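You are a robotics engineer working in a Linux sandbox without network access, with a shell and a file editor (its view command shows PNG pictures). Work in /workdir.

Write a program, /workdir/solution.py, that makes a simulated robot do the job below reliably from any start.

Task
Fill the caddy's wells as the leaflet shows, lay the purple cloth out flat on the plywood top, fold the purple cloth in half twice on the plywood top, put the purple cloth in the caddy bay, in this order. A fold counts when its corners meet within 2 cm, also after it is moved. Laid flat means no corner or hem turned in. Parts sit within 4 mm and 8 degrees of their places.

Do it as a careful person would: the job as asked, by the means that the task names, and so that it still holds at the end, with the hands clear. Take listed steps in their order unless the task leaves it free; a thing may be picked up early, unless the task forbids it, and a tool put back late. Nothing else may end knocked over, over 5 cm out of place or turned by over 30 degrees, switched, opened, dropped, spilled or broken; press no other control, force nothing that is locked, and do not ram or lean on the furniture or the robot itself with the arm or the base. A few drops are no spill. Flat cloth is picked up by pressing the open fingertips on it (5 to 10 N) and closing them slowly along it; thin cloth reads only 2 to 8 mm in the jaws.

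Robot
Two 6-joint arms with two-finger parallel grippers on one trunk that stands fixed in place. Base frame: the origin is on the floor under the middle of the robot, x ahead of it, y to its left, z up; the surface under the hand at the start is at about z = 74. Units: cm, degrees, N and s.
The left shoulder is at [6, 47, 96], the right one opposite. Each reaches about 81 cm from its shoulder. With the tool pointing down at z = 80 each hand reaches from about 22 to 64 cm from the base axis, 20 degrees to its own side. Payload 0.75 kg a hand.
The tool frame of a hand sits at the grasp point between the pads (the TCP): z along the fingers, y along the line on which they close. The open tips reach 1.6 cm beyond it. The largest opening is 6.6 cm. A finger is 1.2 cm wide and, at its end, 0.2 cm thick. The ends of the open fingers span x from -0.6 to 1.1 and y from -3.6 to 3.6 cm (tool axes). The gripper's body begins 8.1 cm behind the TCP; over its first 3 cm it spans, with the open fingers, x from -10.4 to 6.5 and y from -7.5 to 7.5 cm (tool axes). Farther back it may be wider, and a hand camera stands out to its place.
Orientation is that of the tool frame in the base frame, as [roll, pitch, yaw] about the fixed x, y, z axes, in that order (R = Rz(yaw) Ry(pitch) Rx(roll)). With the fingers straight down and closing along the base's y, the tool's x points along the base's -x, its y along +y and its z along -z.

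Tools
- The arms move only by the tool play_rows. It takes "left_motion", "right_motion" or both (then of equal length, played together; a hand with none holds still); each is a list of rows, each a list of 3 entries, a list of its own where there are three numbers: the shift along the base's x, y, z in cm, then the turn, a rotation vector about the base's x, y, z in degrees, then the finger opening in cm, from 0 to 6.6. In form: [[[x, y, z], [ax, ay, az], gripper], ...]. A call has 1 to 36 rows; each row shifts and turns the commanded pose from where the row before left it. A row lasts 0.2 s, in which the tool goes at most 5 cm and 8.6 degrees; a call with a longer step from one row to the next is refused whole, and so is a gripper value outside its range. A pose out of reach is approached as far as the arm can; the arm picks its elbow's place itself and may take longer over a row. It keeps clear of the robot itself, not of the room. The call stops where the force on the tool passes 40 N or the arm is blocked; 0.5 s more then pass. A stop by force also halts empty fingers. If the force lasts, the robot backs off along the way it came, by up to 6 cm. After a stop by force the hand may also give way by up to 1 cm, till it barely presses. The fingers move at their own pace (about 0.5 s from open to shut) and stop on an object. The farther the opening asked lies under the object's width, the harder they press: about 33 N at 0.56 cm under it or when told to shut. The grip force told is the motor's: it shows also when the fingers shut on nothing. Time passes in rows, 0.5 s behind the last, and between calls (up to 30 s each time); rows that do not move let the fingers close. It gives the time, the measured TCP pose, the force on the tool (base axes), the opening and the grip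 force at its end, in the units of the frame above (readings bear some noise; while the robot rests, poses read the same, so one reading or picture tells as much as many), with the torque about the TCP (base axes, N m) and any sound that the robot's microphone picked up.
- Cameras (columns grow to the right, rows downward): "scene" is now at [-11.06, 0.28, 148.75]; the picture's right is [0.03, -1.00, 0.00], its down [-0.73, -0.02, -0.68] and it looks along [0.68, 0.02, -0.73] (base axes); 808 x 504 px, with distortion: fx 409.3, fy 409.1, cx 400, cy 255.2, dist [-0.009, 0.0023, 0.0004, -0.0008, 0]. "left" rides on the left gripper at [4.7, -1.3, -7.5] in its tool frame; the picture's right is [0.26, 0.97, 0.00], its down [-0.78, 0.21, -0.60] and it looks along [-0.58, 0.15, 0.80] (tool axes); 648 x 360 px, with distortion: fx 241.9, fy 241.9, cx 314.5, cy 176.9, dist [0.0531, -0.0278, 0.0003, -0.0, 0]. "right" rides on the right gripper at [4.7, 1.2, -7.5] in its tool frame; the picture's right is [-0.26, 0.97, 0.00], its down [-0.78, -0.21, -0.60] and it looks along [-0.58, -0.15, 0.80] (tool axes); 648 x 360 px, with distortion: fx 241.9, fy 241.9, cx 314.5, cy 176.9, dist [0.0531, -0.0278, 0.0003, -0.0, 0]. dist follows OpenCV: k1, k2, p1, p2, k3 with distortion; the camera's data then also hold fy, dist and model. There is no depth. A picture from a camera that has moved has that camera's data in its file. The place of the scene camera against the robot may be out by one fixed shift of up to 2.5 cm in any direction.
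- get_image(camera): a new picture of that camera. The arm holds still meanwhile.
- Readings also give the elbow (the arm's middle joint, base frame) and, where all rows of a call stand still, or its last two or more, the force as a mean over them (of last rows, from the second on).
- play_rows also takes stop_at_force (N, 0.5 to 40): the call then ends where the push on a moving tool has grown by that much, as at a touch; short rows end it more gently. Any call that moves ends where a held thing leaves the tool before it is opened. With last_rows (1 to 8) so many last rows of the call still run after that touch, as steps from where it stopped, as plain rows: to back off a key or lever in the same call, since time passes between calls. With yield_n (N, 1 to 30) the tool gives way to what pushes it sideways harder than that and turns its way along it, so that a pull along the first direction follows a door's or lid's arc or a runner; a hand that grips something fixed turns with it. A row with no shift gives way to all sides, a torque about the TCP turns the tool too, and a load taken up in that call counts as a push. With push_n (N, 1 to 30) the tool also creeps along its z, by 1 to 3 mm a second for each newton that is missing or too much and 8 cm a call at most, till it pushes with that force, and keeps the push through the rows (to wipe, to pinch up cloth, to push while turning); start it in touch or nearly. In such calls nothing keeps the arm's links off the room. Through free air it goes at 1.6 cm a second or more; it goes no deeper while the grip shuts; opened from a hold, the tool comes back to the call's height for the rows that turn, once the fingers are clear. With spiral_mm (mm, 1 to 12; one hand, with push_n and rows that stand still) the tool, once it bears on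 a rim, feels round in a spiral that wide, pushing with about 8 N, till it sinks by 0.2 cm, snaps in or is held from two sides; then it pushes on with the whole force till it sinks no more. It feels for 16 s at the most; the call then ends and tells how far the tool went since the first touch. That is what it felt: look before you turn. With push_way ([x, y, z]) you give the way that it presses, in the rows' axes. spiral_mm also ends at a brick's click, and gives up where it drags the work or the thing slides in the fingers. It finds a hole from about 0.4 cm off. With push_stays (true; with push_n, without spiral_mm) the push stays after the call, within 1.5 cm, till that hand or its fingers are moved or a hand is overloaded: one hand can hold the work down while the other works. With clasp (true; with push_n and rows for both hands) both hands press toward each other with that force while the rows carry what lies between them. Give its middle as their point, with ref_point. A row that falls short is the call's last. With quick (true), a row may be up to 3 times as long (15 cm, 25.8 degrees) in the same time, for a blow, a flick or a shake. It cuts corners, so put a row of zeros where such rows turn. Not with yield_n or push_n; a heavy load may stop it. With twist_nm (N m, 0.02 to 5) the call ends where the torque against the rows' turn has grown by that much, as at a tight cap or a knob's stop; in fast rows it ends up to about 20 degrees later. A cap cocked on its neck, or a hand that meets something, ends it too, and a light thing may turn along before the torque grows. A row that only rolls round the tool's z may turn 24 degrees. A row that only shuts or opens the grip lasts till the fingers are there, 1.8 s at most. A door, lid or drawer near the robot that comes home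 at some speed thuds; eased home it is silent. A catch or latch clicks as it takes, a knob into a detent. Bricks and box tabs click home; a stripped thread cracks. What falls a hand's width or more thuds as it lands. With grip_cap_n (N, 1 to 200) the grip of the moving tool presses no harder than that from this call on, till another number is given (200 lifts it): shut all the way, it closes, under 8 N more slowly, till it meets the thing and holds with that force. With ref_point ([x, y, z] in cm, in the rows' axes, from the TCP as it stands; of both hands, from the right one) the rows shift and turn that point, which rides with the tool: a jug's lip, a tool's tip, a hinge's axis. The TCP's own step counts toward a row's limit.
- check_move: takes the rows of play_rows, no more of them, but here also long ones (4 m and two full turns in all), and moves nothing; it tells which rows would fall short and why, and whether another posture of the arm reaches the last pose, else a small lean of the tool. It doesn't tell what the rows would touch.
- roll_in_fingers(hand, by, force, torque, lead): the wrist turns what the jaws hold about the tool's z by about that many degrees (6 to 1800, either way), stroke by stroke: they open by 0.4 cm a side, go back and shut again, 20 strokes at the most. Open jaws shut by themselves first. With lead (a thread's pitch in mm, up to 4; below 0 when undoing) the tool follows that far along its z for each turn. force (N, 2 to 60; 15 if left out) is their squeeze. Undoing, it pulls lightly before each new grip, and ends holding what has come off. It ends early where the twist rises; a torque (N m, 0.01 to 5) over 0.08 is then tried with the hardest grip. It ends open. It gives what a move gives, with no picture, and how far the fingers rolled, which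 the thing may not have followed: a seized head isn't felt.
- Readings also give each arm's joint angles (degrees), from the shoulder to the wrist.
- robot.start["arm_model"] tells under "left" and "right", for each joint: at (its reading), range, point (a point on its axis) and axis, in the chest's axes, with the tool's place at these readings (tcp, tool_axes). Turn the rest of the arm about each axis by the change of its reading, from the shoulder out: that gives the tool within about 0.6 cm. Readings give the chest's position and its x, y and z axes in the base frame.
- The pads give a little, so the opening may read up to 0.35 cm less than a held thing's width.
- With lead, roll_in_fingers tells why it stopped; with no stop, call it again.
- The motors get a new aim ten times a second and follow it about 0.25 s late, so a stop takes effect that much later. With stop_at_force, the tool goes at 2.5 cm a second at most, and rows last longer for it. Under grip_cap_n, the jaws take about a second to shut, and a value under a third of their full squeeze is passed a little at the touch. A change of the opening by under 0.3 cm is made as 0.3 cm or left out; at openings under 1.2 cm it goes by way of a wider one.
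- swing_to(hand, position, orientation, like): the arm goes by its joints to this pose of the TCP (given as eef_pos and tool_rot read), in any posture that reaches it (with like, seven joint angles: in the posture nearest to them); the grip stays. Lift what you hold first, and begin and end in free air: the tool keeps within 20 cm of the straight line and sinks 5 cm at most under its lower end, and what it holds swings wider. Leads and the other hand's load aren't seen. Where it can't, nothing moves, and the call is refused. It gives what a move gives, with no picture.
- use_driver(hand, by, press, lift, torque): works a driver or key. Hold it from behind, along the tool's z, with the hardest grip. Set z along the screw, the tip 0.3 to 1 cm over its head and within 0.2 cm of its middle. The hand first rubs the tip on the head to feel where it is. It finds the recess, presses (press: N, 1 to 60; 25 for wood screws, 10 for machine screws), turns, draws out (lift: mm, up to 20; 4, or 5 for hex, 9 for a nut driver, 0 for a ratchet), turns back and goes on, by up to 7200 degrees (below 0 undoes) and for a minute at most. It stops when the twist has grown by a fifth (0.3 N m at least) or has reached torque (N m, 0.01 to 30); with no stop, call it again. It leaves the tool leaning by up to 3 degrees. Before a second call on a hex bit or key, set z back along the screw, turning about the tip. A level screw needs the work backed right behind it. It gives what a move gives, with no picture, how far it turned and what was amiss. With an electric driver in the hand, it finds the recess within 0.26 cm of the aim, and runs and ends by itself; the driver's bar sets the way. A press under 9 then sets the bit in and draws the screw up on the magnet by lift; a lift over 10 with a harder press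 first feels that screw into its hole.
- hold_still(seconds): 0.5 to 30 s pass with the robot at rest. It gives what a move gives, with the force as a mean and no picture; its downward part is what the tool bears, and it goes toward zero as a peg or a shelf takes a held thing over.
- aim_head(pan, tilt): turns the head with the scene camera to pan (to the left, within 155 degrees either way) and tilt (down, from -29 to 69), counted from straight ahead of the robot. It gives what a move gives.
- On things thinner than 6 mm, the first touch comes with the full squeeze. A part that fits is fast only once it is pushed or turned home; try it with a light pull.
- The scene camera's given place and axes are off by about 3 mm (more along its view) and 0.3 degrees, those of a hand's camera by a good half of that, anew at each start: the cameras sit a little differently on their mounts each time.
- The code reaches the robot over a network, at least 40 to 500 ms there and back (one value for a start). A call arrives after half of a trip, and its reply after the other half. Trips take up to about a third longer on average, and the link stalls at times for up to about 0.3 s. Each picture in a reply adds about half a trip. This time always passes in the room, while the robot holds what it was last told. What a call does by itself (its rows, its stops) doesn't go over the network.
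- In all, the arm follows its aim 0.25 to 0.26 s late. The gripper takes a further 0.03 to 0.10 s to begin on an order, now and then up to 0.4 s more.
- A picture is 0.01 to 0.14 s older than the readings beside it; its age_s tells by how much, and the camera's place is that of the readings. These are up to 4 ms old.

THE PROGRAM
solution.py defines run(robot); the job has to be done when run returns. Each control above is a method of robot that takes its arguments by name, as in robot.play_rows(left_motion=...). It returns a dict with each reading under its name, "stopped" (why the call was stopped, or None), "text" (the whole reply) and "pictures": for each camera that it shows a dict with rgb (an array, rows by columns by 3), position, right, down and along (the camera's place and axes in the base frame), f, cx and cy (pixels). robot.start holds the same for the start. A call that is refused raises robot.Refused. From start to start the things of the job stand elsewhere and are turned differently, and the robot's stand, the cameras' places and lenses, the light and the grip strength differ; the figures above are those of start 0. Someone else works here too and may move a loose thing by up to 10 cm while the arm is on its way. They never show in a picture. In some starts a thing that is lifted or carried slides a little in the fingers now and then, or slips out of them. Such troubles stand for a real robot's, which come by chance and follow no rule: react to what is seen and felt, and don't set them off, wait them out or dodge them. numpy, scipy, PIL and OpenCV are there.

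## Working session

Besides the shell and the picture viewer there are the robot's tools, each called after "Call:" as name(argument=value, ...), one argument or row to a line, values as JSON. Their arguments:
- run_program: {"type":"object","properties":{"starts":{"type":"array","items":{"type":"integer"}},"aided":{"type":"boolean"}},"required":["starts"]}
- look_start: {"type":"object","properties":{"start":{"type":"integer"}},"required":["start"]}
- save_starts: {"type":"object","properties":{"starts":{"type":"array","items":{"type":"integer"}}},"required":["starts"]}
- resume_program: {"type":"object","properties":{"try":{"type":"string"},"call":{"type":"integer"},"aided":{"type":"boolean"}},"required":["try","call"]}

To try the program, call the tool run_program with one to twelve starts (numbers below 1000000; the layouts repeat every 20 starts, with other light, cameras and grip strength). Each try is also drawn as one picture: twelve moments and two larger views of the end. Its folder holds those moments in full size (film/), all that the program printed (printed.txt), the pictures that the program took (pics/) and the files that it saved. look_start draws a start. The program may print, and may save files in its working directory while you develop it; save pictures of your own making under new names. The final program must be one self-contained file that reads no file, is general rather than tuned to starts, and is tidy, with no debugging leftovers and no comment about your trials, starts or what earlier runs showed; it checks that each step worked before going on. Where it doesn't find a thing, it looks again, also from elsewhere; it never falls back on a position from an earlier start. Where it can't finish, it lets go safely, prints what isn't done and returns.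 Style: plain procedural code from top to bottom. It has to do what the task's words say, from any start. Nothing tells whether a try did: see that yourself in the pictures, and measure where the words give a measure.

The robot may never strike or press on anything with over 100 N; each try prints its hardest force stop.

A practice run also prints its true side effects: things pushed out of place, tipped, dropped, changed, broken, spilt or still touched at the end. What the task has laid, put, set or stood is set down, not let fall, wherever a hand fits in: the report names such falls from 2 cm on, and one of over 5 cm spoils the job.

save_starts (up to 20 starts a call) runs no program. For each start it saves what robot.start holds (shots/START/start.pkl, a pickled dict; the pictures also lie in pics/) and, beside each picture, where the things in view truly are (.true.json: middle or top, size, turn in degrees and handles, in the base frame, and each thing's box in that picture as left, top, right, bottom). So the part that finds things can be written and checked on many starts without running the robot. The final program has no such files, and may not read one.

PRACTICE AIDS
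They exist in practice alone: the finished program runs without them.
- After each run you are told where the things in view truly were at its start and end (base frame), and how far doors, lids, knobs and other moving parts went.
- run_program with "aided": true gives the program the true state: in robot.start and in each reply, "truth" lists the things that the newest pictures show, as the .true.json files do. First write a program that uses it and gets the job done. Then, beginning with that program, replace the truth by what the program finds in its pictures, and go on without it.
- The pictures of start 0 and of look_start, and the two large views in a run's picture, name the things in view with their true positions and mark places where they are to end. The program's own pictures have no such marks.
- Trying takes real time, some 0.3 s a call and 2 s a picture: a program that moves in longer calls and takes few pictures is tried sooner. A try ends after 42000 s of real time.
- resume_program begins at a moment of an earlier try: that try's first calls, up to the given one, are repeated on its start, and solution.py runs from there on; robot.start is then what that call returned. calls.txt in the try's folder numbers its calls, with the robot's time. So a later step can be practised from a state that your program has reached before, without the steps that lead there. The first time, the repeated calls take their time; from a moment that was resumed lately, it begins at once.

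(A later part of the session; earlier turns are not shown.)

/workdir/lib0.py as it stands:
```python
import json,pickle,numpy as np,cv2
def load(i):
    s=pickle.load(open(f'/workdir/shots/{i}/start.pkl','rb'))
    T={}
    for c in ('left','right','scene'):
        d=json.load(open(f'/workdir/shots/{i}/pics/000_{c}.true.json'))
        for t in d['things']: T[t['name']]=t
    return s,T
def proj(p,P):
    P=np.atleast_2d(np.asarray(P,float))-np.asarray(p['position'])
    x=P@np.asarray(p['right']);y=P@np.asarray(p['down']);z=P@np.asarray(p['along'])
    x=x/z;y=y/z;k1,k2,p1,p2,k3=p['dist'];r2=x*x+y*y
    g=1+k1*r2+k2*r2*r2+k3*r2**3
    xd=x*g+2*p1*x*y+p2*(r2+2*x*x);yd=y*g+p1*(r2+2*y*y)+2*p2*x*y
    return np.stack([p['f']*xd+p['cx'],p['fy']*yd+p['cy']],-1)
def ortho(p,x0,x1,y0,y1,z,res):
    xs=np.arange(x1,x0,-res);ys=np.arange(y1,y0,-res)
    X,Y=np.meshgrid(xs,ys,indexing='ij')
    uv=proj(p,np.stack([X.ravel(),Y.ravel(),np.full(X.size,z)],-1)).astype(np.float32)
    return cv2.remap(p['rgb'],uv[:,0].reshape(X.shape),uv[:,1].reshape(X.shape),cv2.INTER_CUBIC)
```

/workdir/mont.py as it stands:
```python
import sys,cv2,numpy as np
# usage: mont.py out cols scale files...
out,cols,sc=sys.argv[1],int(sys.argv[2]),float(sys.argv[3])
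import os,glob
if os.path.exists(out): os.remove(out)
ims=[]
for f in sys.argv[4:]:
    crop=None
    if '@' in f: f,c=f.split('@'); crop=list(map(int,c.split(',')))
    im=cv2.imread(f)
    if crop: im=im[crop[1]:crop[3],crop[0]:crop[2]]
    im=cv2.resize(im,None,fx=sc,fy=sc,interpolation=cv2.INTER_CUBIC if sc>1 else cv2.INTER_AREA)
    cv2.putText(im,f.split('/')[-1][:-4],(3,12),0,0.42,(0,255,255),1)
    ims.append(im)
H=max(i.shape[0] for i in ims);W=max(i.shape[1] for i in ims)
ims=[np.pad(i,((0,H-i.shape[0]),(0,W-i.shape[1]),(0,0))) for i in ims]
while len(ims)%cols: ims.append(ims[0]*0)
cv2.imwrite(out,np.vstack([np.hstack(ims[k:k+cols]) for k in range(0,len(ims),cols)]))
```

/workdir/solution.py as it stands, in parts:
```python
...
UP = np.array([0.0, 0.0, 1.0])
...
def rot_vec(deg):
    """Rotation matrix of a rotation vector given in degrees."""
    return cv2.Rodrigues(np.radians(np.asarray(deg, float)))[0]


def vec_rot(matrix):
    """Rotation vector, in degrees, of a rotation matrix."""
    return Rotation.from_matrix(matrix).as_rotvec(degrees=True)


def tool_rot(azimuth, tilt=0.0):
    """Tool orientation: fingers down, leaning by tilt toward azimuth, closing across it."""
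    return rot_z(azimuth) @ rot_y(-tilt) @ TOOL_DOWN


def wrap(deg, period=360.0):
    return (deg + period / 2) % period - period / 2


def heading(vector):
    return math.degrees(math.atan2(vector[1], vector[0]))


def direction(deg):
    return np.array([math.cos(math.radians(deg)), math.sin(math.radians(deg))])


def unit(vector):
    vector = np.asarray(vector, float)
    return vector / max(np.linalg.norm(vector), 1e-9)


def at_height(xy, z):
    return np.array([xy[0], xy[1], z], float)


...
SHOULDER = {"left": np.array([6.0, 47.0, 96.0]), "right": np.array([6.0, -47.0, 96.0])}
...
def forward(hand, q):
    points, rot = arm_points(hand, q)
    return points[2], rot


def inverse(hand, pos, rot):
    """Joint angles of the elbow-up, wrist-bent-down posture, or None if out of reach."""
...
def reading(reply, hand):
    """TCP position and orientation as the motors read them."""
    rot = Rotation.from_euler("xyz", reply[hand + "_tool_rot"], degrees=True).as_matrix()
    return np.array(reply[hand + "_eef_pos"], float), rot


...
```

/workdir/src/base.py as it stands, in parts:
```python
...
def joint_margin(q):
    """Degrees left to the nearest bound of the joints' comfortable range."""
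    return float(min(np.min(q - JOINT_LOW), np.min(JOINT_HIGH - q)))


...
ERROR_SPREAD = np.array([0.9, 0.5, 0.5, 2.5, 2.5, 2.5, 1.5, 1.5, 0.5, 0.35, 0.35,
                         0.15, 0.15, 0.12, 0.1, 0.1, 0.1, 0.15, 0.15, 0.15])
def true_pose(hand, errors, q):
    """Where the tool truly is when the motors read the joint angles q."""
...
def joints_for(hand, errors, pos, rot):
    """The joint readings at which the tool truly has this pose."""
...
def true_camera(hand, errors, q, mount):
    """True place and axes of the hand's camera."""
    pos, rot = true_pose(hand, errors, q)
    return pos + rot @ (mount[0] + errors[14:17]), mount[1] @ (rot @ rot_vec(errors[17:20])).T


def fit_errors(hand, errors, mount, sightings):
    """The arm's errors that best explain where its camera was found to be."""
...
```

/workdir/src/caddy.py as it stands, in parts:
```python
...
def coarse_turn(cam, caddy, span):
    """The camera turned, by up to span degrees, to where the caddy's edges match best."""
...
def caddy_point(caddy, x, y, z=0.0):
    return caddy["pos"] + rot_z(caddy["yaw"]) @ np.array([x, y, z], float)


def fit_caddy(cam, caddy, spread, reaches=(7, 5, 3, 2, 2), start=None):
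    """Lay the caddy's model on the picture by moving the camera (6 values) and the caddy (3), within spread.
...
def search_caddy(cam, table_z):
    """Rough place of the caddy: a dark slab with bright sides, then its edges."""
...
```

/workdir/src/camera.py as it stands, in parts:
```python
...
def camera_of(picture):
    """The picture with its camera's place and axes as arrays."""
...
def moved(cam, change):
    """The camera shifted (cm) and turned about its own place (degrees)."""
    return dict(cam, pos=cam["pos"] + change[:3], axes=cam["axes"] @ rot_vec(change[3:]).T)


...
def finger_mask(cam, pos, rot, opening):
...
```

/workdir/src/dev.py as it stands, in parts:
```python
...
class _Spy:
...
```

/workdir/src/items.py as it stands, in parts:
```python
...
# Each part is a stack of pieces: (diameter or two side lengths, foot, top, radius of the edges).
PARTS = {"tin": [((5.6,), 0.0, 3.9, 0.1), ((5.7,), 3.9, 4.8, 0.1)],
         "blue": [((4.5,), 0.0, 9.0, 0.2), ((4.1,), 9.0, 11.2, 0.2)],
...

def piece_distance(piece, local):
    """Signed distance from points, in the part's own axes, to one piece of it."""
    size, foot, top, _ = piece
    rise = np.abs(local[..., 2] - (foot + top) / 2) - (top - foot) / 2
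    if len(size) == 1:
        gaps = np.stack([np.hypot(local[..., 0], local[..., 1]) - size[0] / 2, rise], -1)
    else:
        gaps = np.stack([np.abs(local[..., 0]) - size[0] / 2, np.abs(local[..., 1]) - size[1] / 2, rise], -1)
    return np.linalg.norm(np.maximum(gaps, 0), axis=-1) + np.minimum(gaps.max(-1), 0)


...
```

View /workdir/tmp/a.png

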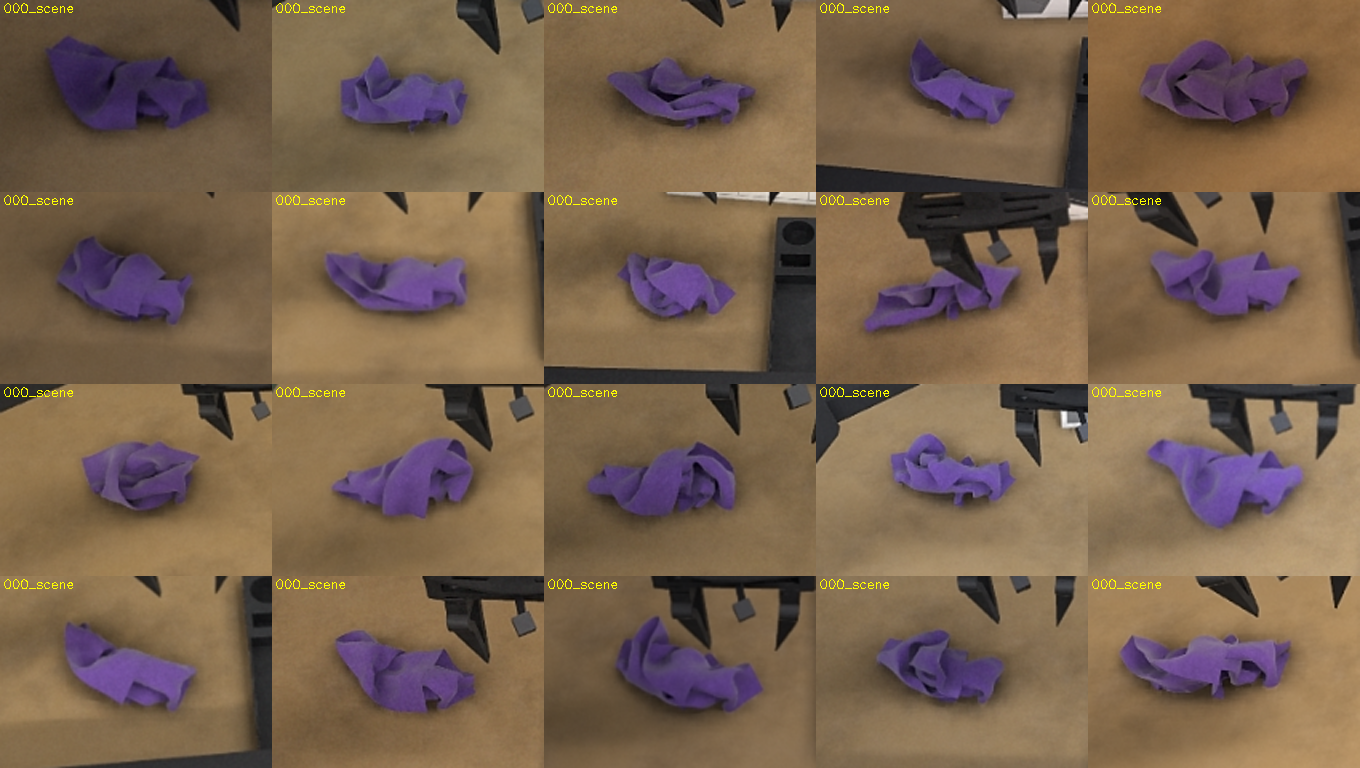

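```bash
cd /workdir && python3 - <<'E'
s=open('src/items.py').read()
a=s.index('PARTS = {');b=s.index('def piece_distance')
s=s[:a]+'''PARTS = {"tin": [((5.6,), 0.0, 3.75, 0.17), ((5.62,), 3.75, 4.8, 0.05)],
         "blue": [((4.48,), 0.0, 9.2, 0.2), ((4.18,), 9.2, 11.2, 0.14)],
         "green": [((3.8, 3.8), 0.0, 7.25, 0.4), ((2.1,), 7.25, 9.2, 0.08)],
         "red": [((2.6, 5.0), 0.0, 7.82, 0.38), ((2.1,), 7.82, 9.8, 0.1)],
         "teal": [((3.39,), 0.0, 8.0, 0.22), ((2.1,), 8.0, 10.0, 0.12)],
         "orange": [((2.48,), 0.0, 4.8, 0.2), ((2.1,), 4.8, 6.8, 0.08)],
         "white": [((4.2, 2.2), 0.0, 5.8, 0.33)]}


'''+s[b:]
open('src/items.py','w').write(s)
E
cat > src/motion.py <<'E'


# ------------------------------------------------------------------ moving

HANDS = ("left", "right")
PARK = {"left": np.array([28.0, 58.0, 106.0]), "right": np.array([28.0, -62.0, 106.0])}
FULL_OPEN = 6.6
TIP = np.array([0.65, 0.0, 1.55])


def take_readings(job, reply):
    for hand in HANDS:
        pos, rot = reading(reply, hand)
        job[hand].update(read=(pos, rot), q=inverse(hand, pos, rot), opening=reply[hand + "_opening"],
                         force=np.array(reply[hand + "_contact_force"], float))
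    job["time"] = reply["t"]


def new_job(robot):
    job = {"robot": robot, "table": 74.0}
    for hand in HANDS:
        pos, rot = reading(robot.start, hand)
        cam = camera_of(robot.start["pictures"][hand])
        job[hand] = {"aim": (pos, rot), "grip": FULL_OPEN, "errors": np.zeros(len(ERROR_SPREAD)), "sightings": [],
                     "mount": (rot.T @ (cam["pos"] - pos), cam["axes"] @ rot)}
    take_readings(job, robot.start)
    return job


def tool_pose(job, hand):
    return true_pose(hand, job[hand]["errors"], job[hand]["q"])


def aimed_pose(job, hand):
    return true_pose(hand, job[hand]["errors"], inverse(hand, *job[hand]["aim"]))


def joints_at(job, hand, pos, rot):
    return joints_for(hand, job[hand]["errors"], np.asarray(pos, float), rot)


def play(job, hand, rows, **options):
    """Play rows on one hand and keep track of its commanded pose. Gives why it stopped early, or None."""
    arm = job[hand]
    for first in range(0, len(rows), 36):
        chunk = rows[first:first + 36]
        motion = [[[float(v) for v in shift], [float(v) for v in turn], float(grip)] for shift, turn, grip in chunk]
        reply = job["robot"].play_rows(**{hand + "_motion": motion}, **options)
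        take_readings(job, reply)
        arm["grip"] = chunk[-1][2]
        pos, rot = arm["aim"]
        for shift, turn, _ in chunk:
            pos, rot = pos + shift, rot_vec(turn) @ rot
        arm["aim"] = arm["read"] if reply["stopped"] or "push_n" in options else (pos, rot)
        arm["text"] = reply["text"]
        if reply["stopped"]:
            note("stopped", hand, reply["stopped"], tool_pose(job, hand)[0], arm["force"])
            return reply["stopped"]
    return None


def still_rows(grip, count):
    return [(np.zeros(3), np.zeros(3), grip)] * count


def rows_through(job, hand, poses, grip, step, turn):
    """Rows that take the tool in straight lines through true poses, the wrist turning joint by joint."""
    pos, rot = job[hand]["aim"]
    q = inverse(hand, pos, rot)
    rows = []
    for goal in poses:
        goal_q = joints_at(job, hand, *goal)
        goal_pos, _ = forward(hand, goal_q)
        probes = [forward(hand, q + (goal_q - q) * share)[1] for share in np.linspace(0, 1, 9)]
        swing = 8 * max(np.linalg.norm(vec_rot(b @ a.T)) for a, b in zip(probes, probes[1:]))
        count = max(1, math.ceil(max(np.linalg.norm(goal_pos - pos) / step, swing / turn) - 1e-6))
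        for k in range(1, count + 1):
            ahead = forward(hand, q + (goal_q - q) * k / count)[1]
            rows.append(((goal_pos - pos) / count, vec_rot(ahead @ rot.T), grip))
            rot = ahead
        pos, q = goal_pos, goal_q
    return rows


def move(job, hand, poses, grip=None, step=4.0, turn=7.5, rest=0, **options):
    grip = job[hand]["grip"] if grip is None else grip
    return play(job, hand, rows_through(job, hand, poses, grip, step, turn) + still_rows(grip, rest), **options)


def set_grip(job, hand, grip, rows=2, **options):
    return play(job, hand, still_rows(grip, rows), **options)


def park(job, hand):
    pos, rot = aimed_pose(job, hand)
    rise = [(at_height(pos, 100.0), rot)] if pos[2] < 97 else []
    move(job, hand, rise + [(PARK[hand], tool_rot(0))], step=4.8, turn=8.0)


def hand_look(job, hand):
    """A new picture from the hand's camera, placed by what is known of the arm's errors."""
    arm = job[hand]
    cam = camera_of(job["robot"].get_image(camera=hand)["pictures"][hand])
    rot = cam["axes"].T @ arm["mount"][1]
    pos = cam["pos"] - rot @ arm["mount"][0]
    arm.update(read=(pos, rot), q=inverse(hand, pos, rot))
    cam.update(hidden=finger_mask(cam, pos, rot, arm["opening"]), q=arm["q"], hand=hand)
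    return placed_camera(job, cam)


def placed_camera(job, cam):
    arm = job[cam["hand"]]
    pos, axes = true_camera(cam["hand"], arm["errors"], cam["q"], arm["mount"])
    return dict(cam, pos=pos, axes=axes)


def scene_look(job):
    cam = camera_of(job["robot"].get_image(camera="scene")["pictures"]["scene"])
    return moved(cam, job.get("scene_error", np.zeros(6)))


def viewing_pose(job, hand, target, distance, rot):
    """The tool pose at which the hand's camera sees target clear of the fingers."""
    eye = job[hand]["mount"][0]
    return np.asarray(target, float) - rot @ (unit([-0.3, -0.08 * eye[1], 0.95]) * distance + eye), rot
E
cat > src/calib.py <<'E'


# ------------------------------------------ fitting the arms to the caddy

# Views of the caddy for an arm: turn from the line shoulder-caddy, tilt of the tool, distance of the camera.
CALIBRATION_VIEWS = [(0, 12, 29), (-65, 8, 26), (-35, 32, 23), (0, 40, 31), (35, 32, 23), (65, 8, 26)]


def find_caddy(job):
    """Find the caddy in the scene picture, trying other head poses if need be."""
    for pan, tilt in ((0, 49), (-12, 45), (12, 54), (0, 40)):
        take_readings(job, job["robot"].aim_head(pan=pan, tilt=tilt))
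        job["scene_error"] = np.zeros(6)
        cam = scene_look(job)
        fitted, caddy, _, count, share = fit_caddy(cam, search_caddy(cam, job["table"]),
                                                   [0.01, 0.01, 1.5, 0.3, 0.3, 0.01, 3, 3, 5], (4, 3, 2, 2))
        note("caddy", caddy["pos"], caddy["yaw"], count, share)
        if count > 120 and share > 0.6:
            job["caddy"] = caddy
            job["scene_error"] = np.r_[fitted["pos"] - cam["pos"], vec_rot(fitted["axes"].T @ cam["axes"])]
            return fitted
    return None


def add_sighting(job, cam, settled):
    """Fit the hand's camera to the caddy it sees, and the arm's errors to all such fits."""
    arm = job[cam["hand"]]
    spread = [0.6] * 3 + [1.5] * 3 if settled else [1.8] * 3 + [4.0] * 3
    start = coarse_turn(cam, job["caddy"], 3.0 if settled else 10.5)
    fitted, _, information, count, share = fit_caddy(cam, job["caddy"], spread + [1e-3] * 3, start=start)
    if count < 150 or share < 0.65:
        note("no sighting", count, share)
        return False
    doubt = 0.3 * np.linalg.inv(information + 1e-3 * np.eye(6)) + np.diag([0.02] * 3 + [0.05] * 3) ** 2
    sightings = arm["sightings"] + [(cam["q"], fitted["pos"], fitted["axes"], np.linalg.cholesky(np.linalg.inv(doubt)).T)]
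    errors, misses = fit_errors(cam["hand"], arm["errors"], arm["mount"], sightings)
    note("sighting", count, share, "shift", fitted["pos"] - cam["pos"], "misses", misses.round(1))
    if misses.max() > 7:
        return False
    arm.update(errors=errors, sightings=sightings)
    return True


def calibration_pose(job, hand, swing, tilt, distance, height):
    """The reachable pose above height that is nearest to the wanted view of the caddy."""
    target = caddy_point(job["caddy"], 6, 0, CADDY_HEIGHT)
    toward = heading(target - SHOULDER[hand])
    best = (np.inf, None)
    for share in (1.0, 0.8, 0.6, 0.4):
        for more_tilt in (0, 7, 14, 21, 28):
            for farther in (0, 3, 6, 10, 15):
                pos, rot = viewing_pose(job, hand, target, distance + farther,
                                        tool_rot(toward + swing * share, tilt + more_tilt))
                cost = 30 * (1 - share) + 0.5 * more_tilt + farther
                if (cost < best[0] and pos[2] > height and 23 < pos[0] < target[0] + 7
                        and joint_margin(joints_at(job, hand, pos, rot)) > 3):
                    best = (cost, (pos, rot))
    return best[1]


def calibrate(job, hand, height):
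    """Look at the caddy from several sides to learn where the hand truly is."""
    for view in CALIBRATION_VIEWS:
        pose = calibration_pose(job, hand, *view, height)
        if pose is not None:
            move(job, hand, [pose], grip=FULL_OPEN, step=4.8, turn=8.0, rest=2)
            add_sighting(job, hand_look(job, hand), len(job[hand]["sightings"]) >= 3)
    return len(job[hand]["sightings"]) >= 3
E
cat > tcal.py <<'E'
for f in 'base camera caddy items motion calib'.split(): exec(open(f'src/{f}.py').read())
import lib0,time,types
np.set_printoptions(precision=1,suppress=True,linewidth=200)
def note(*a): pass
for i in (0,1,2,6,15):
    s,T=lib0.load(i);job=new_job(types.SimpleNamespace(start=s))
    job['caddy']=dict(pos=np.array(T['caddy bay']['top'])+[6.4,0,-.4],yaw=0)
    for h in HANDS:
        job[h]['errors']=ERROR_SPREAD*np.random.randn(20)
        for v in CALIBRATION_VIEWS:
            p=calibration_pose(job,h,*v,92)
            if p is None: print(i,h,v,None);continue
            q=joints_at(job,h,*p);e=true_pose(h,job[h]['errors'],q)
            rows=rows_through(job,h,[p],6.6,4.8,8.0);job[h]['aim']=forward(h,q)
            if i in(1,6): print(i,h,v,p[0],q,np.abs(e[0]-p[0]).max().round(3),len(rows),max(np.linalg.norm(r[1]) for r in rows).round(1))
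E
python3 tcal.py; cat runs/003_start1/solution.py | tail -40; cat runs/003_start1/calls.txt
```

```text
1 left (0, 12, 29) [47.6 -1.9 93.2] [47.4 44.2 50.7 -1.1 67.5 -1.1] 0.001 7 7.6
1 left (-65, 8, 26) [51.9  2.2 92.5] [ 36.7  46.4  48.8  17.9  70.2 -42.9] 0.001 4 7.4
1 left (-35, 32, 23) [53.1  6.6 94.4] [ 30.4  42.6  53.2  26.2  73.6 -59.8] 0.0 2 5.5
1 left (0, 40, 31) [42.1  3.6 92.4] [48.2 21.6 96.8 -3.9 30.1  2.3] 0.0 7 7.9
1 left (35, 32, 23) [38.1 -7.6 92.2] [ 66.9  44.8  56.6 -37.   68.2  65.8] 0.0 7 7.9
1 left (65, 8, 26) [42.1 -5.9 94.6] [ 58.9  46.5  44.9 -19.7  74.8  40. ] 0.001 3 5.7
1 right (0, 12, 29) [ 49.5 -13.5  95.8] [35.9 26.  72.5  1.5 68.5 -5. ] 0.001 14 3.2
1 right (-65, 8, 26) [50.1 -6.7 92.8] [ 45.4  42.5  50.  -11.6  79.7  57.8] 0.002 7 7.6
1 right (-35, 32, 23) [39.8 -8.4 94.4] [ 58.1  17.2  94.2 -31.2  54.5  68. ] 0.001 4 6.4
1 right (0, 40, 31) [ 34.3 -23.2  96.2] [ 40.6 -19.9 138.2  -8.7  21.2   8. ] 0.0 6 7.0
1 right (35, 32, 23) [ 49.6 -25.6  94.4] [ 12.9  11.9 101.8  35.4  51.3 -80.8] 0.001 7 7.1
1 right (65, 8, 26) [ 57.2 -17.6  92.8] [ 22.7  43.9  47.4  16.3  84.3 -84. ] 0.002 5 7.7
6 left (0, 12, 29) [41.1 -7.5 93.4] [57.7 42.3 54.7  0.5 52.1  1.4] 0.0 9 7.2
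6 left (-65, 8, 26) [47.6 -3.2 92.6] [ 44.5  48.4  46.2  26.1  60.8 -46. ] 0.0 4 7.5
6 left (-35, 32, 23) [49.7  3.1 94.9] [ 36.1  44.   51.2  35.6  67.6 -64.4] 0.0 2 5.1
6 left (0, 40, 31) [38.9 -4.7 92.4] [57.9 31.4 78.9  0.4 31.6  1.6] 0.0 7 7.4
6 left (35, 32, 23) [ 34.3 -13.   92.2] [ 72.6  50.1  44.7 -29.7  60.3  54.4] 0.0 6 6.6
6 left (65, 8, 26) [ 33.  -11.9  94.9] [ 72.6  45.6  46.7 -25.5  63.4  49.6] 0.0 1 3.7
6 right (0, 12, 29) [ 44.1 -22.7  95.8] [31.9 12.2 95.8 -3.3 60.9 -1.9] 0.001 5 7.6
6 right (-65, 8, 26) [ 48.2 -15.7  93.6] [ 39.3  33.3  66.3 -11.2  78.9  71.9] 0.001 9 7.5
6 right (-35, 32, 23) [ 35.1 -16.5  94.5] [ 58.8   5.6 113.3 -40.4  51.9  81.4] 0.001 6 7.2
6 right (0, 40, 31) [ 28.  -30.7  96.2] [ 35.7 -36.7 151.4  -8.5  26.3   5.7] 0.0 6 7.1
6 right (35, 32, 23) [ 43.  -34.7  94.5] [  3.1   2.5 116.8  34.2  52.7 -87.3] 0.001 7 6.8
6 right (65, 8, 26) [ 51.1 -25.6  93.6] [ 21.8  29.   73.4   4.6  76.5 -78.9] 0.001 6 6.9
import numpy as np, pickle, time, os
from scipy.spatial.transform import Rotation as Rot
def pose(r,h):
    return np.array(r[h+'_eef_pos']), Rot.from_euler('xyz',r[h+'_tool_rot'],degrees=True)
def toolR(az,tilt,roll=0):
    return Rot.from_euler('z',az,degrees=True)*Rot.from_euler('y',-tilt,degrees=True)*Rot.from_matrix(np.diag([-1.,1,-1]))*Rot.from_euler('z',roll,degrees=True)
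def run(robot):
    last=[robot.start]; T0=time.time()
    print('start',T0,os.getcwd(),os.cpu_count())
    def go(h,p,R,g=6.6,**k):
        p0,R0=pose(last[0],h)
        d=np.array(p)-p0; w=(R*R0.inv()).as_rotvec(degrees=True)
        n=int(max(np.linalg.norm(d)/4.5,np.linalg.norm(w)/8))+1
        r=robot.play_rows(**{h+'_motion':[[list(d/n),list(w/n),g]]*n},**k)
        last[0]=r
        p1,R1=pose(r,h)
        print(h,'to',np.round(p,2),'err',np.round(p1-p,2),'t',r['t'],'real',round(time.time()-T0,1),r['stopped'],r[h+'_contact_force'],r[h+'_opening'])
        return r
    def pic(c):
        r=robot.get_image(camera=c); print('pic',c,'real',round(time.time()-T0,1)); return r
    go('left',[30,62,105],toolR(0,0))
    go('right',[30,-62,105],toolR(0,0))
    r=pic('scene')
    c=[t for t in r['truth'] if t['name']=='purple cloth'][0]
    k=min(c['own_corners'],key=lambda a:-np.hypot(a[0]-c['centre'][0],a[1]-c['centre'][1]))
    k=np.array(k); u=np.array(c['centre'])-k;u[2]=0;u/=np.linalg.norm(u)
    k=k+u*1.0
    az=(np.degrees(np.arctan2(u[1],u[0]))+90)%180-90
    go('left',[k[0],k[1],85],toolR(az,0),4); pic('left')
    go('left',[k[0],k[1],75.3],toolR(az,0),4)
    go('left',[k[0],k[1],75.3],toolR(az,0),0)
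    go('left',[40,30,116],toolR(0,20),0)
    r=pic('scene'); print([t for t in r['truth'] if t['name']=='purple cloth'])
    pic('left')
1 3.2 s play_rows
2 4.4 s play_rows
3 4.5 s get_image
4 6.9 s play_rows
5 7.0 s get_image
6 8.2 s play_rows
7 9.5 s play_rows
8 12.1 s play_rows
9 12.2 s get_image
10 12.3 s get_image
```

```bash
cd /workdir && grep -h own_corners runs/003_start*/printed.txt | cut -c1-420; python3 mont.py tmp/a.png 3 0.9 $(for i in 1 2 3 4 5 6; do echo runs/003_start$i/pics/010_scene.png@0,0,500,400; done)
```

```text
[{'name': 'purple cloth', 'centre': [45.7, 29.5, 76.2], 'corners': [[50.7, 42.1, 74.1], [44.2, 39.6, 75.1], [42.5, 21.1, 74.3], [48.2, 20.4, 74.1]], 'top_z': 79.7, 'own_corners': [[40.9, 27.5, 74.1], [48.2, 20.4, 74.1], [40.1, 25.3, 78.1], [50.7, 42.1, 74.1]], 'lies_open': 0.21}]
[{'name': 'purple cloth', 'centre': [36.4, 29.5, 97.9], 'corners': [[42.3, 27.8, 84.4], [35.7, 33.3, 105.4], [26.4, 32.4, 89.4], [35.6, 21.3, 94.0]], 'top_z': 114.5, 'own_corners': [[36.8, 32.5, 87.3], [39.8, 30.0, 79.8], [40.5, 26.0, 93.2], [38.6, 29.4, 112.6]], 'lies_open': 0.11}]
[{'name': 'purple cloth', 'centre': [37.4, 27.8, 99.0], 'corners': [[46.2, 27.8, 106.5], [34.2, 34.9, 96.1], [31.8, 29.3, 90.7], [38.8, 17.9, 89.2]], 'top_z': 114.5, 'own_corners': [[37.4, 31.2, 85.0], [34.0, 25.8, 83.0], [44.2, 31.0, 98.9], [46.2, 27.8, 106.5]], 'lies_open': 0.16}]
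[{'name': 'purple cloth', 'centre': [45.0, 33.7, 75.8], 'corners': [[50.7, 44.8, 75.0], [47.0, 44.7, 74.1], [39.2, 28.8, 77.3], [47.4, 24.4, 76.3]], 'top_z': 78.7, 'own_corners': [[40.6, 33.2, 74.1], [46.1, 25.1, 74.1], [39.2, 28.8, 77.3], [50.1, 44.6, 76.2]], 'lies_open': 0.21}]
[{'name': 'purple cloth', 'centre': [37.9, 31.1, 95.8], 'corners': [[46.5, 30.7, 90.2], [33.7, 38.2, 87.4], [29.7, 29.1, 81.7], [45.6, 28.1, 89.7]], 'top_z': 114.3, 'own_corners': [[42.6, 34.3, 87.7], [33.5, 28.5, 77.9], [44.2, 34.3, 90.4], [41.3, 31.5, 111.9]], 'lies_open': 0.13}]
[{'name': 'purple cloth', 'centre': [42.5, 11.0, 76.0], 'corners': [[48.6, 23.0, 74.8], [45.5, 22.7, 74.8], [39.3, 2.0, 74.4], [46.2, 2.0, 76.3]], 'top_z': 79.2, 'own_corners': [[38.2, 8.9, 74.1], [45.0, 1.4, 74.1], [37.4, 6.9, 77.0], [50.8, 18.0, 74.1]], 'lies_open': 0.21}][ WARN:0@0.052] global loadsave.cpp:275 findDecoder imread_('runs/003_start3/pics/010_scene.png'): can't open/read file: check file path/integrity
Traceback (most recent call last):
  File "/workdir/mont.py", line 11, in <module>
    if crop: im=im[crop[1]:crop[3],crop[0]:crop[2]]
                ~~^^^^^^^^^^^^^^^^^^^^^^^^^^^^^^^^^
TypeError: 'NoneType' object is not subscriptable
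```

View /workdir/tmp/a.png

```text
The path /workdir/tmp/a.png does not exist. Please provide a valid path.
```

```bash
cd /workdir && cat > mk.sh <<'E'
#!/bin/sh
# mk.sh exp.py : dev build
cd /workdir
cat $(for m in $(cat src/ORDER); do echo src/$m.py; done) src/dev.py "$@" > solution.py && python3 -m py_compile solution.py && wc -l solution.py
E
chmod +x mk.sh; echo base camera caddy items motion calib > src/ORDER
cat > exp_c1.py <<'E'


def cloth_truth(job, tag):
    cam = scene_look(job)
    t = job['robot'].truth['purple cloth']
    c = np.array(t['own_corners']) + job['shift']
    note(tag, 'open', t['lies_open'], 'top', t['top_z'], c.round(1), 'sides', np.linalg.norm(c - np.roll(c, 1, 0), axis=1).round(1))
    return c, t


def best_az(job, xy, az, tilts=(0, 10, 20, 30)):
    for tilt in tilts:
        cands = []
        for a in (az, az + 180):
            rot = rot_vec(np.cross(at_height(unit(np.array(xy[:2]) - SHOULDER['left'][:2]), 0), UP) * tilt) @ tool_rot(a)
            cands.append((joint_margin(joints_at(job, 'left', at_height(xy, 76), rot)) - 0.01 * abs(wrap(a)), a, rot))
        m, a, rot = max(cands, key=lambda c: c[0])
        if m > 0: break
    return rot


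def pinch(job, xy, rot, opening, force=7):
    h = 'left'
    pos = at_height(xy, job['table']) - rot @ TIP
    move(job, h, [(pos + 9 * UP, rot)], grip=opening, step=4.8, turn=8)
    move(job, h, [(pos + 0.3 * UP, rot)], step=2.5, rest=1)
    a = tool_pose(job, h)[0] - pos
    play(job, h, still_rows(opening, 3), push_n=force)
    b = tool_pose(job, h)[0] - pos; t0 = job['time']; f = job[h]['force']
    play(job, h, [(np.zeros(3), np.zeros(3), g) for g in np.linspace(opening, 0, 6)[1:]] + still_rows(0, 2), push_n=force)
    note('pinch', np.array(xy[:2]), 'arrive', a, 'pressed', b, f, 'shut', tool_pose(job, h)[0] - pos, job[h]['force'], 'opening', job[h]['opening'], job['time'] - t0, job[h]['text'][:0])
    return job[h]['opening'] > 0.08


def run(robot):
    robot = _Spy(robot)
    job = new_job(robot)
    h = 'left'
    rng = np.random.default_rng(int(abs(robot.start['left_eef_pos'][0] * 100)))
    park(job, 'right'); park(job, 'left')
    find_caddy(job)
    bay = np.array(robot.truth['caddy bay']['top'])
    job['shift'] = job['caddy']['pos'] - (bay + [6.4, 0, -0.4])
    calibrate(job, h, 92)
    note('errors', job[h]['errors'])
    park(job, h)
    take_readings(job, robot.aim_head(pan=25, tilt=52)); job['scene_error'] = np.zeros(6)
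    c, t = cloth_truth(job, 'start')
    W = np.array([max(42, bay[0] + 4), max(30, bay[1] + 36)])
    mode = int(rng.integers(2)); note('mode', mode, W)
    for k in range(3):
        u = unit((np.array(t['centre']) + job['shift'] - c[3])[:2])
        rot = best_az(job, c[3], heading(u) + 90 * ((mode + k) % 2))
        if pinch(job, c[3][:2] + u * (1.5, 2.5, 3)[k], rot, 5): break
        move(job, h, [(tool_pose(job, h)[0] + 8 * UP, rot)], grip=5)
        c, t = cloth_truth(job, 'missed')
    p = tool_pose(job, h)[0]
    way = direction(45)
    move(job, h, [(at_height(p, 88), rot), (at_height(W - way * 14, 116), tool_rot(-20, 25))], step=3.5, rest=3)
    note('hang opening', job[h]['opening']); cloth_truth(job, 'hang')
    move(job, h, [(at_height(W - way * 14, 108), tool_rot(-20, 15)), (at_height(W + way * 8, 88), tool_rot(-20, 0)), (at_height(W + way * 22, 78), tool_rot(-20, 0))], step=3)
    cloth_truth(job, 'laid')
    set_grip(job, h, 4)
    move(job, h, [(at_height(W + way * 24, 86), tool_rot(-20, 0))]); park(job, h)
    c, t = cloth_truth(job, 'released')
    for it in range(4):
        if t['lies_open'] > 0.97: break
        d = unit((c[3] - c[1])[:2]); mid = (c[3] + c[1])[:2] / 2; n = np.array([-d[1], d[0]])
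        sg = np.sign((c[0] - c[2])[:2] @ n)
        ideal = np.array([mid + sg * n * 19.5, mid - d * 19.5, mid - sg * n * 19.5, mid + d * 19.5])
        i = int(np.argmax(np.linalg.norm(ideal - c[:, :2], axis=1)))
        u = unit(mid - ideal[i])
        note('pull', i, ideal[i], c[i])
        rot = best_az(job, c[i], heading(u) + 90 * mode)
        ok = pinch(job, c[i][:2] + unit(mid + (ideal[i] - mid) * 0.55 - c[i][:2]) * 1.5, rot, 4)
        p = tool_pose(job, h)[0]
        goal = ideal[i] - u * 1.0; rot2 = best_az(job, goal, heading(-rot[:, 0]))
        if abs(vec_rot(rot2 @ rot.T)[2]) > 90: rot2 = rot
        move(job, h, [(at_height(p, 81), rot), (at_height((p[:2] + goal) / 2, 83), rot2), (at_height(goal, 78), rot2)], step=2.5)
        note('opening', job[h]['opening'])
        set_grip(job, h, 4)
        move(job, h, [(at_height(goal, 86), rot2)]); park(job, h)
        c, t = cloth_truth(job, 'pulled')
E
./mk.sh exp_c1.py
```

```text
902 solution.py
```

Call:
run_program(
  starts=[0,1,2,3,4,6,8,10],
  aided=true,
)

```text
start 0: the program ran to its end; ended at 140 s after 67 calls; force stops 0; side effects: none; picture: runs/006_start0/film.png
truly, at the start (base frame, cm): wax tin middle [55.3, -43.1, 76.4], turned 98.0 degrees; pocket lube can middle [37.5, -25.8, 79.6], turned -174.0 degrees; tyre sealant bottle middle [45.8, -27.6, 78.6], turned 15.0 degrees; chrome polish bottle middle [60.4, -29.5, 78.9], turned -147.0 degrees; visor spray bottle middle [39.7, -39.2, 79.0], turned 44.0 degrees; touch-up paint bottle middle [24.1, -35.3, 77.4], turned 37.0 degrees; spare bulb case middle [54.1, -33.9, 76.9], turned -157.0 degrees; purple cloth middle [45.9, 27.6, 75.6], its own corners [[41.9, 27.5, 74.1], [43.1, 16.3, 74.1], [39.7, 25.5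, 74.1], [56.3, 39.9, 74.6]], 29% lying open; plywood top top [56.0, 0.0, 74.0], turned -90.0 degrees; caddy bay top [34.6, -10.0, 74.4], turned -90.0 degrees; care kit caddy middle [41.0, -10.0, 75.5], turned -90.0 degrees
truly, at the end (base frame, cm): wax tin middle [55.3, -43.1, 76.4], turned 98.0 degrees; pocket lube can middle [37.5, -25.8, 79.6], turned -174.0 degrees; tyre sealant bottle middle [45.8, -27.6, 78.6], turned 15.0 degrees; chrome polish bottle middle [60.4, -29.5, 78.9], turned -147.0 degrees; visor spray bottle middle [39.7, -39.2, 79.0], turned 44.0 degrees; touch-up paint bottle middle [24.1, -35.3, 77.4], turned 37.0 degrees; spare bulb case middle [54.1, -33.9, 76.9], turned -157.0 degrees; purple cloth middle [64.1, 10.5, 75.9], its own corners [[57.8, 14.5, 74.1], [52.9, 4.8, 74.5], [60.1, 12.7, 74.1], [62.9, 21.4, 75.8]], 24% lying open; plywood top top [56.0, 0.0, 74.0], turned -90.0 degrees; caddy bay top [34.6, -10.0, 74.4], turned -90.0 degrees

start 1: the program ran to its end; ended at 130 s after 67 calls; force stops 0; side effects: none; picture: runs/006_start1/film.png
truly, at the start (base frame, cm): wax tin middle [49.6, -29.5, 76.4], turned -86.0 degrees; pocket lube can middle [69.6, -33.7, 79.6], turned -148.0 degrees; tyre sealant bottle middle [36.4, -26.4, 78.6], turned -109.0 degrees; chrome polish bottle middle [53.6, -41.4, 78.9], turned -84.0 degrees; visor spray bottle middle [41.5, -46.8, 79.0], turned -127.0 degrees; touch-up paint bottle middle [40.9, -34.1, 77.4], turned -115.0 degrees; spare bulb case middle [65.3, -26.2, 76.9], turned -170.0 degrees; purple cloth middle [45.6, 29.3, 76.3], its own corners [[40.9, 27.5, 74.1], [48.2, 20.4, 74.1], [40.1, 25.0, 78.2], [50.5, 41.7, 74.3]], 21% lying open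; plywood top top [66.0, 0.0, 74.0], turned -90.0 degrees; caddy bay top [44.6, -10.0, 74.4], turned -90.0 degrees
truly, at the end (base frame, cm): wax tin middle [49.6, -29.5, 76.4], turned -86.0 degrees; pocket lube can middle [69.6, -33.7, 79.6], turned -148.0 degrees; tyre sealant bottle middle [36.4, -26.4, 78.6], turned -109.0 degrees; chrome polish bottle middle [53.6, -41.4, 78.9], turned -84.0 degrees; visor spray bottle middle [41.5, -46.8, 79.0], turned -127.0 degrees; touch-up paint bottle middle [40.9, -34.1, 77.4], turned -115.0 degrees; spare bulb case middle [65.3, -26.2, 76.9], turned -170.0 degrees; purple cloth middle [51.2, 38.5, 74.6], its own corners [[34.4, 49.6, 74.3], [43.7, 32.6, 74.1], [64.4, 22.9, 74.3], [61.7, 51.1, 74.1]], 72% lying open; plywood top top [66.0, 0.0, 74.0], turned -90.0 degrees; caddy bay top [44.6, -10.0, 74.4], turned -90.0 degrees

start 2: the program ran to its end; ended at 142 s after 73 calls; force stops 0; side effects: none; picture: runs/006_start2/film.png
truly, at the start (base frame, cm): wax tin middle [60.1, -22.1, 76.4], turned 41.0 degrees; pocket lube can middle [63.3, -10.5, 79.6], turned -146.0 degrees; tyre sealant bottle middle [37.9, -22.1, 78.6], turned 34.0 degrees; chrome polish bottle middle [51.4, -28.2, 78.9], turned 168.0 degrees; visor spray bottle middle [44.4, -35.3, 79.0], turned 24.0 degrees; touch-up paint bottle middle [33.4, -30.0, 77.4], turned -111.0 degrees; spare bulb case middle [28.4, -26.4, 76.9], turned 8.0 degrees; purple cloth middle [45.5, 37.0, 76.0], its own corners [[40.5, 36.5, 74.1], [46.9, 29.7, 74.1], [47.5, 31.3, 77.4], [48.8, 49.8, 74.1]], 23% lying open; plywood top top [56.0, 10.0, 74.0], turned -90.0 degrees; caddy bay top [34.6, 0.0, 74.4], turned -90.0 degrees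; care kit caddy middle [41.0, 0.0, 75.5], turned -90.0 degrees
truly, at the end (base frame, cm): wax tin middle [60.1, -22.1, 76.4], turned 41.0 degrees; pocket lube can middle [63.3, -10.5, 79.6], turned -146.0 degrees; tyre sealant bottle middle [37.9, -22.1, 78.6], turned 34.0 degrees; chrome polish bottle middle [51.4, -28.2, 78.9], turned 168.0 degrees; visor spray bottle middle [44.4, -35.3, 79.0], turned 24.0 degrees; touch-up paint bottle middle [33.4, -30.0, 77.4], turned -111.0 degrees; spare bulb case middle [28.4, -26.4, 76.9], turned 8.0 degrees; purple cloth middle [47.2, 58.8, 74.2], its own corners [[45.7, 38.5, 74.1], [37.6, 58.7, 74.2], [48.4, 78.6, 72.0], [63.4, 57.7, 74.1]], 91% lying open; plywood top top [56.0, 10.0, 74.0], turned -90.0 degrees; caddy bay top [34.6, 0.0, 74.4], turned -90.0 degrees

start 3: the program ran to its end; ended at 134 s after 67 calls; force stops 0; side effects: none; picture: runs/006_start3/film.png
truly, at the start (base frame, cm): wax tin middle [57.4, -27.3, 76.4], turned 2.0 degrees; pocket lube can middle [41.8, -40.7, 79.6], turned 141.0 degrees; tyre sealant bottle middle [28.7, -23.2, 78.6], turned -77.0 degrees; chrome polish bottle middle [49.5, -27.8, 78.9], turned -168.0 degrees; visor spray bottle middle [26.0, -30.8, 79.0], turned -125.0 degrees; touch-up paint bottle middle [44.4, -20.7, 77.4], turned -94.0 degrees; spare bulb case middle [27.0, -37.5, 76.9], turned 156.0 degrees; purple cloth middle [39.1, 26.7, 76.2], its own corners [[34.0, 25.8, 74.1], [38.4, 16.9, 74.1], [33.3, 25.3, 77.5], [47.1, 34.4, 74.1]], 20% lying open; plywood top top [51.0, 5.0, 74.0], turned -90.0 degrees; caddy bay top [29.6, -5.0, 74.4], turned -90.0 degrees; care kit caddy middle [36.0, -5.0, 75.5], turned -90.0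 degrees; leaflet middle [70.7, 2.0, 87.3], turned -83.0 degrees
truly, at the end (base frame, cm): wax tin middle [57.4, -27.3, 76.4], turned 2.0 degrees; pocket lube can middle [41.8, -40.7, 79.6], turned 141.0 degrees; tyre sealant bottle middle [28.7, -23.2, 78.6], turned -77.0 degrees; chrome polish bottle middle [49.5, -27.8, 78.9], turned -168.0 degrees; visor spray bottle middle [26.0, -30.8, 79.0], turned -125.0 degrees; touch-up paint bottle middle [44.4, -20.7, 77.4], turned -94.0 degrees; spare bulb case middle [27.0, -37.5, 76.9], turned 156.0 degrees; purple cloth middle [37.4, 34.7, 75.1], its own corners [[31.8, 33.2, 75.1], [30.7, 26.0, 74.3], [46.6, 24.4, 74.3], [48.6, 40.4, 74.1]], 39% lying open; plywood top top [51.0, 5.0, 74.0], turned -90.0 degrees; caddy bay top [29.6, -5.0, 74.4], turned -90.0 degrees

start 4: the program ran to its end; ended at 151 s after 67 calls; force stops 0; side effects: none; picture: runs/006_start4/film.png
truly, at the start (base frame, cm): wax tin middle [48.7, -23.3, 76.4], turned -123.0 degrees; pocket lube can middle [60.2, -28.7, 79.6], turned -139.0 degrees; tyre sealant bottle middle [34.4, -42.9, 78.6], turned -73.0 degrees; chrome polish bottle middle [41.8, -32.4, 78.9], turned 102.0 degrees; visor spray bottle middle [36.8, -23.8, 79.0], turned 19.0 degrees; touch-up paint bottle middle [60.8, -21.6, 77.4], turned 4.0 degrees; spare bulb case middle [42.4, -41.9, 76.9], turned 158.0 degrees; purple cloth middle [45.1, 33.6, 75.9], its own corners [[40.6, 33.2, 74.1], [46.2, 25.1, 74.1], [39.3, 28.9, 77.4], [52.1, 44.9, 74.1]], 22% lying open; plywood top top [61.0, 5.0, 74.0], turned -90.0 degrees; caddy bay top [39.6, -5.0, 74.4], turned -90.0 degrees; care kit caddy middle [46.0, -5.0, 75.5], turned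 -90.0 degrees
truly, at the end (base frame, cm): wax tin middle [48.7, -23.3, 76.4], turned -123.0 degrees; pocket lube can middle [60.2, -28.7, 79.6], turned -139.0 degrees; tyre sealant bottle middle [34.4, -42.9, 78.6], turned -73.0 degrees; chrome polish bottle middle [41.8, -32.4, 78.9], turned 102.0 degrees; visor spray bottle middle [36.8, -23.8, 79.0], turned 19.0 degrees; touch-up paint bottle middle [60.8, -21.6, 77.4], turned 4.0 degrees; spare bulb case middle [42.4, -41.9, 76.9], turned 158.0 degrees; purple cloth middle [56.5, 32.6, 74.5], its own corners [[36.3, 34.5, 74.2], [53.0, 18.5, 74.6], [70.6, 24.6, 75.8], [60.4, 48.7, 74.1]], 73% lying open; plywood top top [61.0, 5.0, 74.0], turned -90.0 degrees; caddy bay top [39.6, -5.0, 74.4], turned -90.0 degrees

start 6: the program ran to its end; ended at 126 s after 67 calls; force stops 0; side effects: ck cloth on the floor; picture: runs/006_start6/film.png
truly, at the start (base frame, cm): wax tin middle [41.9, -43.8, 76.4], turned 94.0 degrees; pocket lube can middle [32.0, -47.8, 79.6], turned 12.0 degrees; tyre sealant bottle middle [34.4, -38.2, 78.6], turned -178.0 degrees; chrome polish bottle middle [50.7, -43.6, 78.9], turned 71.0 degrees; visor spray bottle middle [65.9, -35.0, 79.0], turned 144.0 degrees; touch-up paint bottle middle [44.1, -53.9, 77.4], turned 45.0 degrees; spare bulb case middle [50.7, -36.0, 76.9], turned 78.0 degrees; purple cloth middle [42.4, 11.0, 76.1], its own corners [[38.2, 8.9, 74.1], [45.3, 1.6, 74.1], [37.3, 6.4, 77.3], [50.3, 18.9, 74.1]], 21% lying open; plywood top top [61.0, -10.0, 74.0], turned -90.0 degrees; caddy bay top [39.6, -20.0, 74.4], turned -90.0 degrees; care kit caddy middle [46.0, -20.0, 75.5], turned -90.0 degrees
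truly, at the end (base frame, cm): wax tin middle [41.9, -43.8, 76.4], turned 94.0 degrees; pocket lube can middle [32.0, -47.8, 79.6], turned 12.0 degrees; tyre sealant bottle middle [34.4, -38.2, 78.6], turned -178.0 degrees; chrome polish bottle middle [50.7, -43.6, 78.9], turned 71.0 degrees; visor spray bottle middle [65.9, -35.0, 79.0], turned 144.0 degrees; touch-up paint bottle middle [44.1, -53.9, 77.4], turned 45.0 degrees; spare bulb case middle [50.7, -36.0, 76.9], turned 78.0 degrees; purple cloth middle [43.9, 56.0, 1.4], its own corners [[47.1, 44.3, 0.1], [34.4, 63.1, 0.1], [32.2, 60.4, 0.9], [38.7, 57.0, 0.1]], 33% lying open; plywood top top [61.0, -10.0, 74.0], turned -90.0 degrees; caddy bay top [39.6, -20.0, 74.4], turned -90.0 degrees

start 8: the program ran to its end; ended at 155 s after 67 calls; force stops 0; side effects: none; picture: runs/006_start8/film.png
truly, at the start (base frame, cm): wax tin middle [39.9, -30.1, 76.4], turned -152.0 degrees; pocket lube can middle [73.6, -28.4, 79.6], turned -55.0 degrees; tyre sealant bottle middle [58.9, -24.6, 78.6], turned -64.0 degrees; chrome polish bottle middle [48.8, -26.7, 78.9], turned 54.0 degrees; visor spray bottle middle [40.3, -21.2, 79.0], turned -109.0 degrees; touch-up paint bottle middle [72.2, -20.5, 77.4], turned 179.0 degrees; spare bulb case middle [48.1, -43.5, 76.9], turned 43.0 degrees; purple cloth middle [52.5, 27.5, 76.3], its own corners [[48.2, 27.2, 74.1], [55.1, 20.8, 74.1], [49.6, 23.5, 80.8], [50.2, 41.1, 74.1]], 21% lying open; plywood top top [61.0, 5.0, 74.0], turned -90.0 degrees; caddy bay top [39.6, -5.0, 74.4], turned -90.0 degrees; care kit caddy middle [46.0, -5.0, 75.5], turned -90.0 degrees
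truly, at the end (base frame, cm): wax tin middle [39.9, -30.1, 76.4], turned -152.0 degrees; pocket lube can middle [73.6, -28.4, 79.6], turned -55.0 degrees; tyre sealant bottle middle [58.9, -24.6, 78.6], turned -64.0 degrees; chrome polish bottle middle [48.8, -26.7, 78.9], turned 54.0 degrees; visor spray bottle middle [40.3, -21.2, 79.0], turned -109.0 degrees; touch-up paint bottle middle [72.2, -20.5, 77.4], turned 179.0 degrees; spare bulb case middle [48.1, -43.5, 76.9], turned 43.0 degrees; purple cloth middle [63.8, 20.4, 75.0], its own corners [[63.9, 10.5, 74.8], [54.4, 18.6, 74.7], [56.1, 34.8, 74.1], [67.5, 34.0, 74.9]], 45% lying open; plywood top top [61.0, 5.0, 74.0], turned -90.0 degrees; caddy bay top [39.6, -5.0, 74.4], turned -90.0 degrees; leaflet middle [77.6, 3.8, 87.3], turned -99.0 degrees; care kit caddy middle [46.0, -5.0, 75.5], turned -90.0 degrees

start 10: the program ran to its end; ended at 118 s after 67 calls; force stops 0; side effects: none; picture: runs/006_start10/film.png
truly, at the start (base frame, cm): wax tin middle [40.5, -29.7, 76.4], turned -179.0 degrees; pocket lube can middle [53.0, -30.2, 79.6], turned -27.0 degrees; tyre sealant bottle middle [44.7, -42.1, 78.6], turned 19.0 degrees; chrome polish bottle middle [61.8, -24.2, 78.9], turned -173.0 degrees; visor spray bottle middle [68.2, -35.7, 79.0], turned 31.0 degrees; touch-up paint bottle middle [60.0, -36.5, 77.4], turned -35.0 degrees; spare bulb case middle [30.3, -37.4, 76.9], turned -26.0 degrees; purple cloth middle [47.3, 30.5, 75.6], its own corners [[41.7, 30.1, 74.1], [48.6, 22.5, 74.1], [53.1, 21.9, 74.1], [53.0, 43.5, 74.3]], 29% lying open; plywood top top [61.0, 0.0, 74.0], turned -90.0 degrees; caddy bay top [39.6, -10.0, 74.4], turned -90.0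 degrees; care kit caddy middle [46.0, -10.0, 75.5], turned -90.0 degrees
truly, at the end (base frame, cm): wax tin middle [40.5, -29.7, 76.4], turned -179.0 degrees; pocket lube can middle [53.0, -30.2, 79.6], turned -27.0 degrees; tyre sealant bottle middle [44.7, -42.1, 78.6], turned 19.0 degrees; chrome polish bottle middle [61.8, -24.2, 78.9], turned -173.0 degrees; visor spray bottle middle [68.2, -35.7, 79.0], turned 31.0 degrees; touch-up paint bottle middle [60.0, -36.5, 77.4], turned -35.0 degrees; spare bulb case middle [30.3, -37.4, 76.9], turned -26.0 degrees; purple cloth middle [56.1, 30.8, 74.9], its own corners [[44.2, 34.6, 76.8], [58.9, 20.9, 74.3], [71.8, 22.9, 74.1], [58.1, 48.1, 74.1]], 60% lying open; plywood top top [61.0, 0.0, 74.0], turned -90.0 degrees; caddy bay top [39.6, -10.0, 74.4], turned -90.0 degrees; leaflet middle [80.7, -6.2, 87.3], turned -97.0 degrees
```

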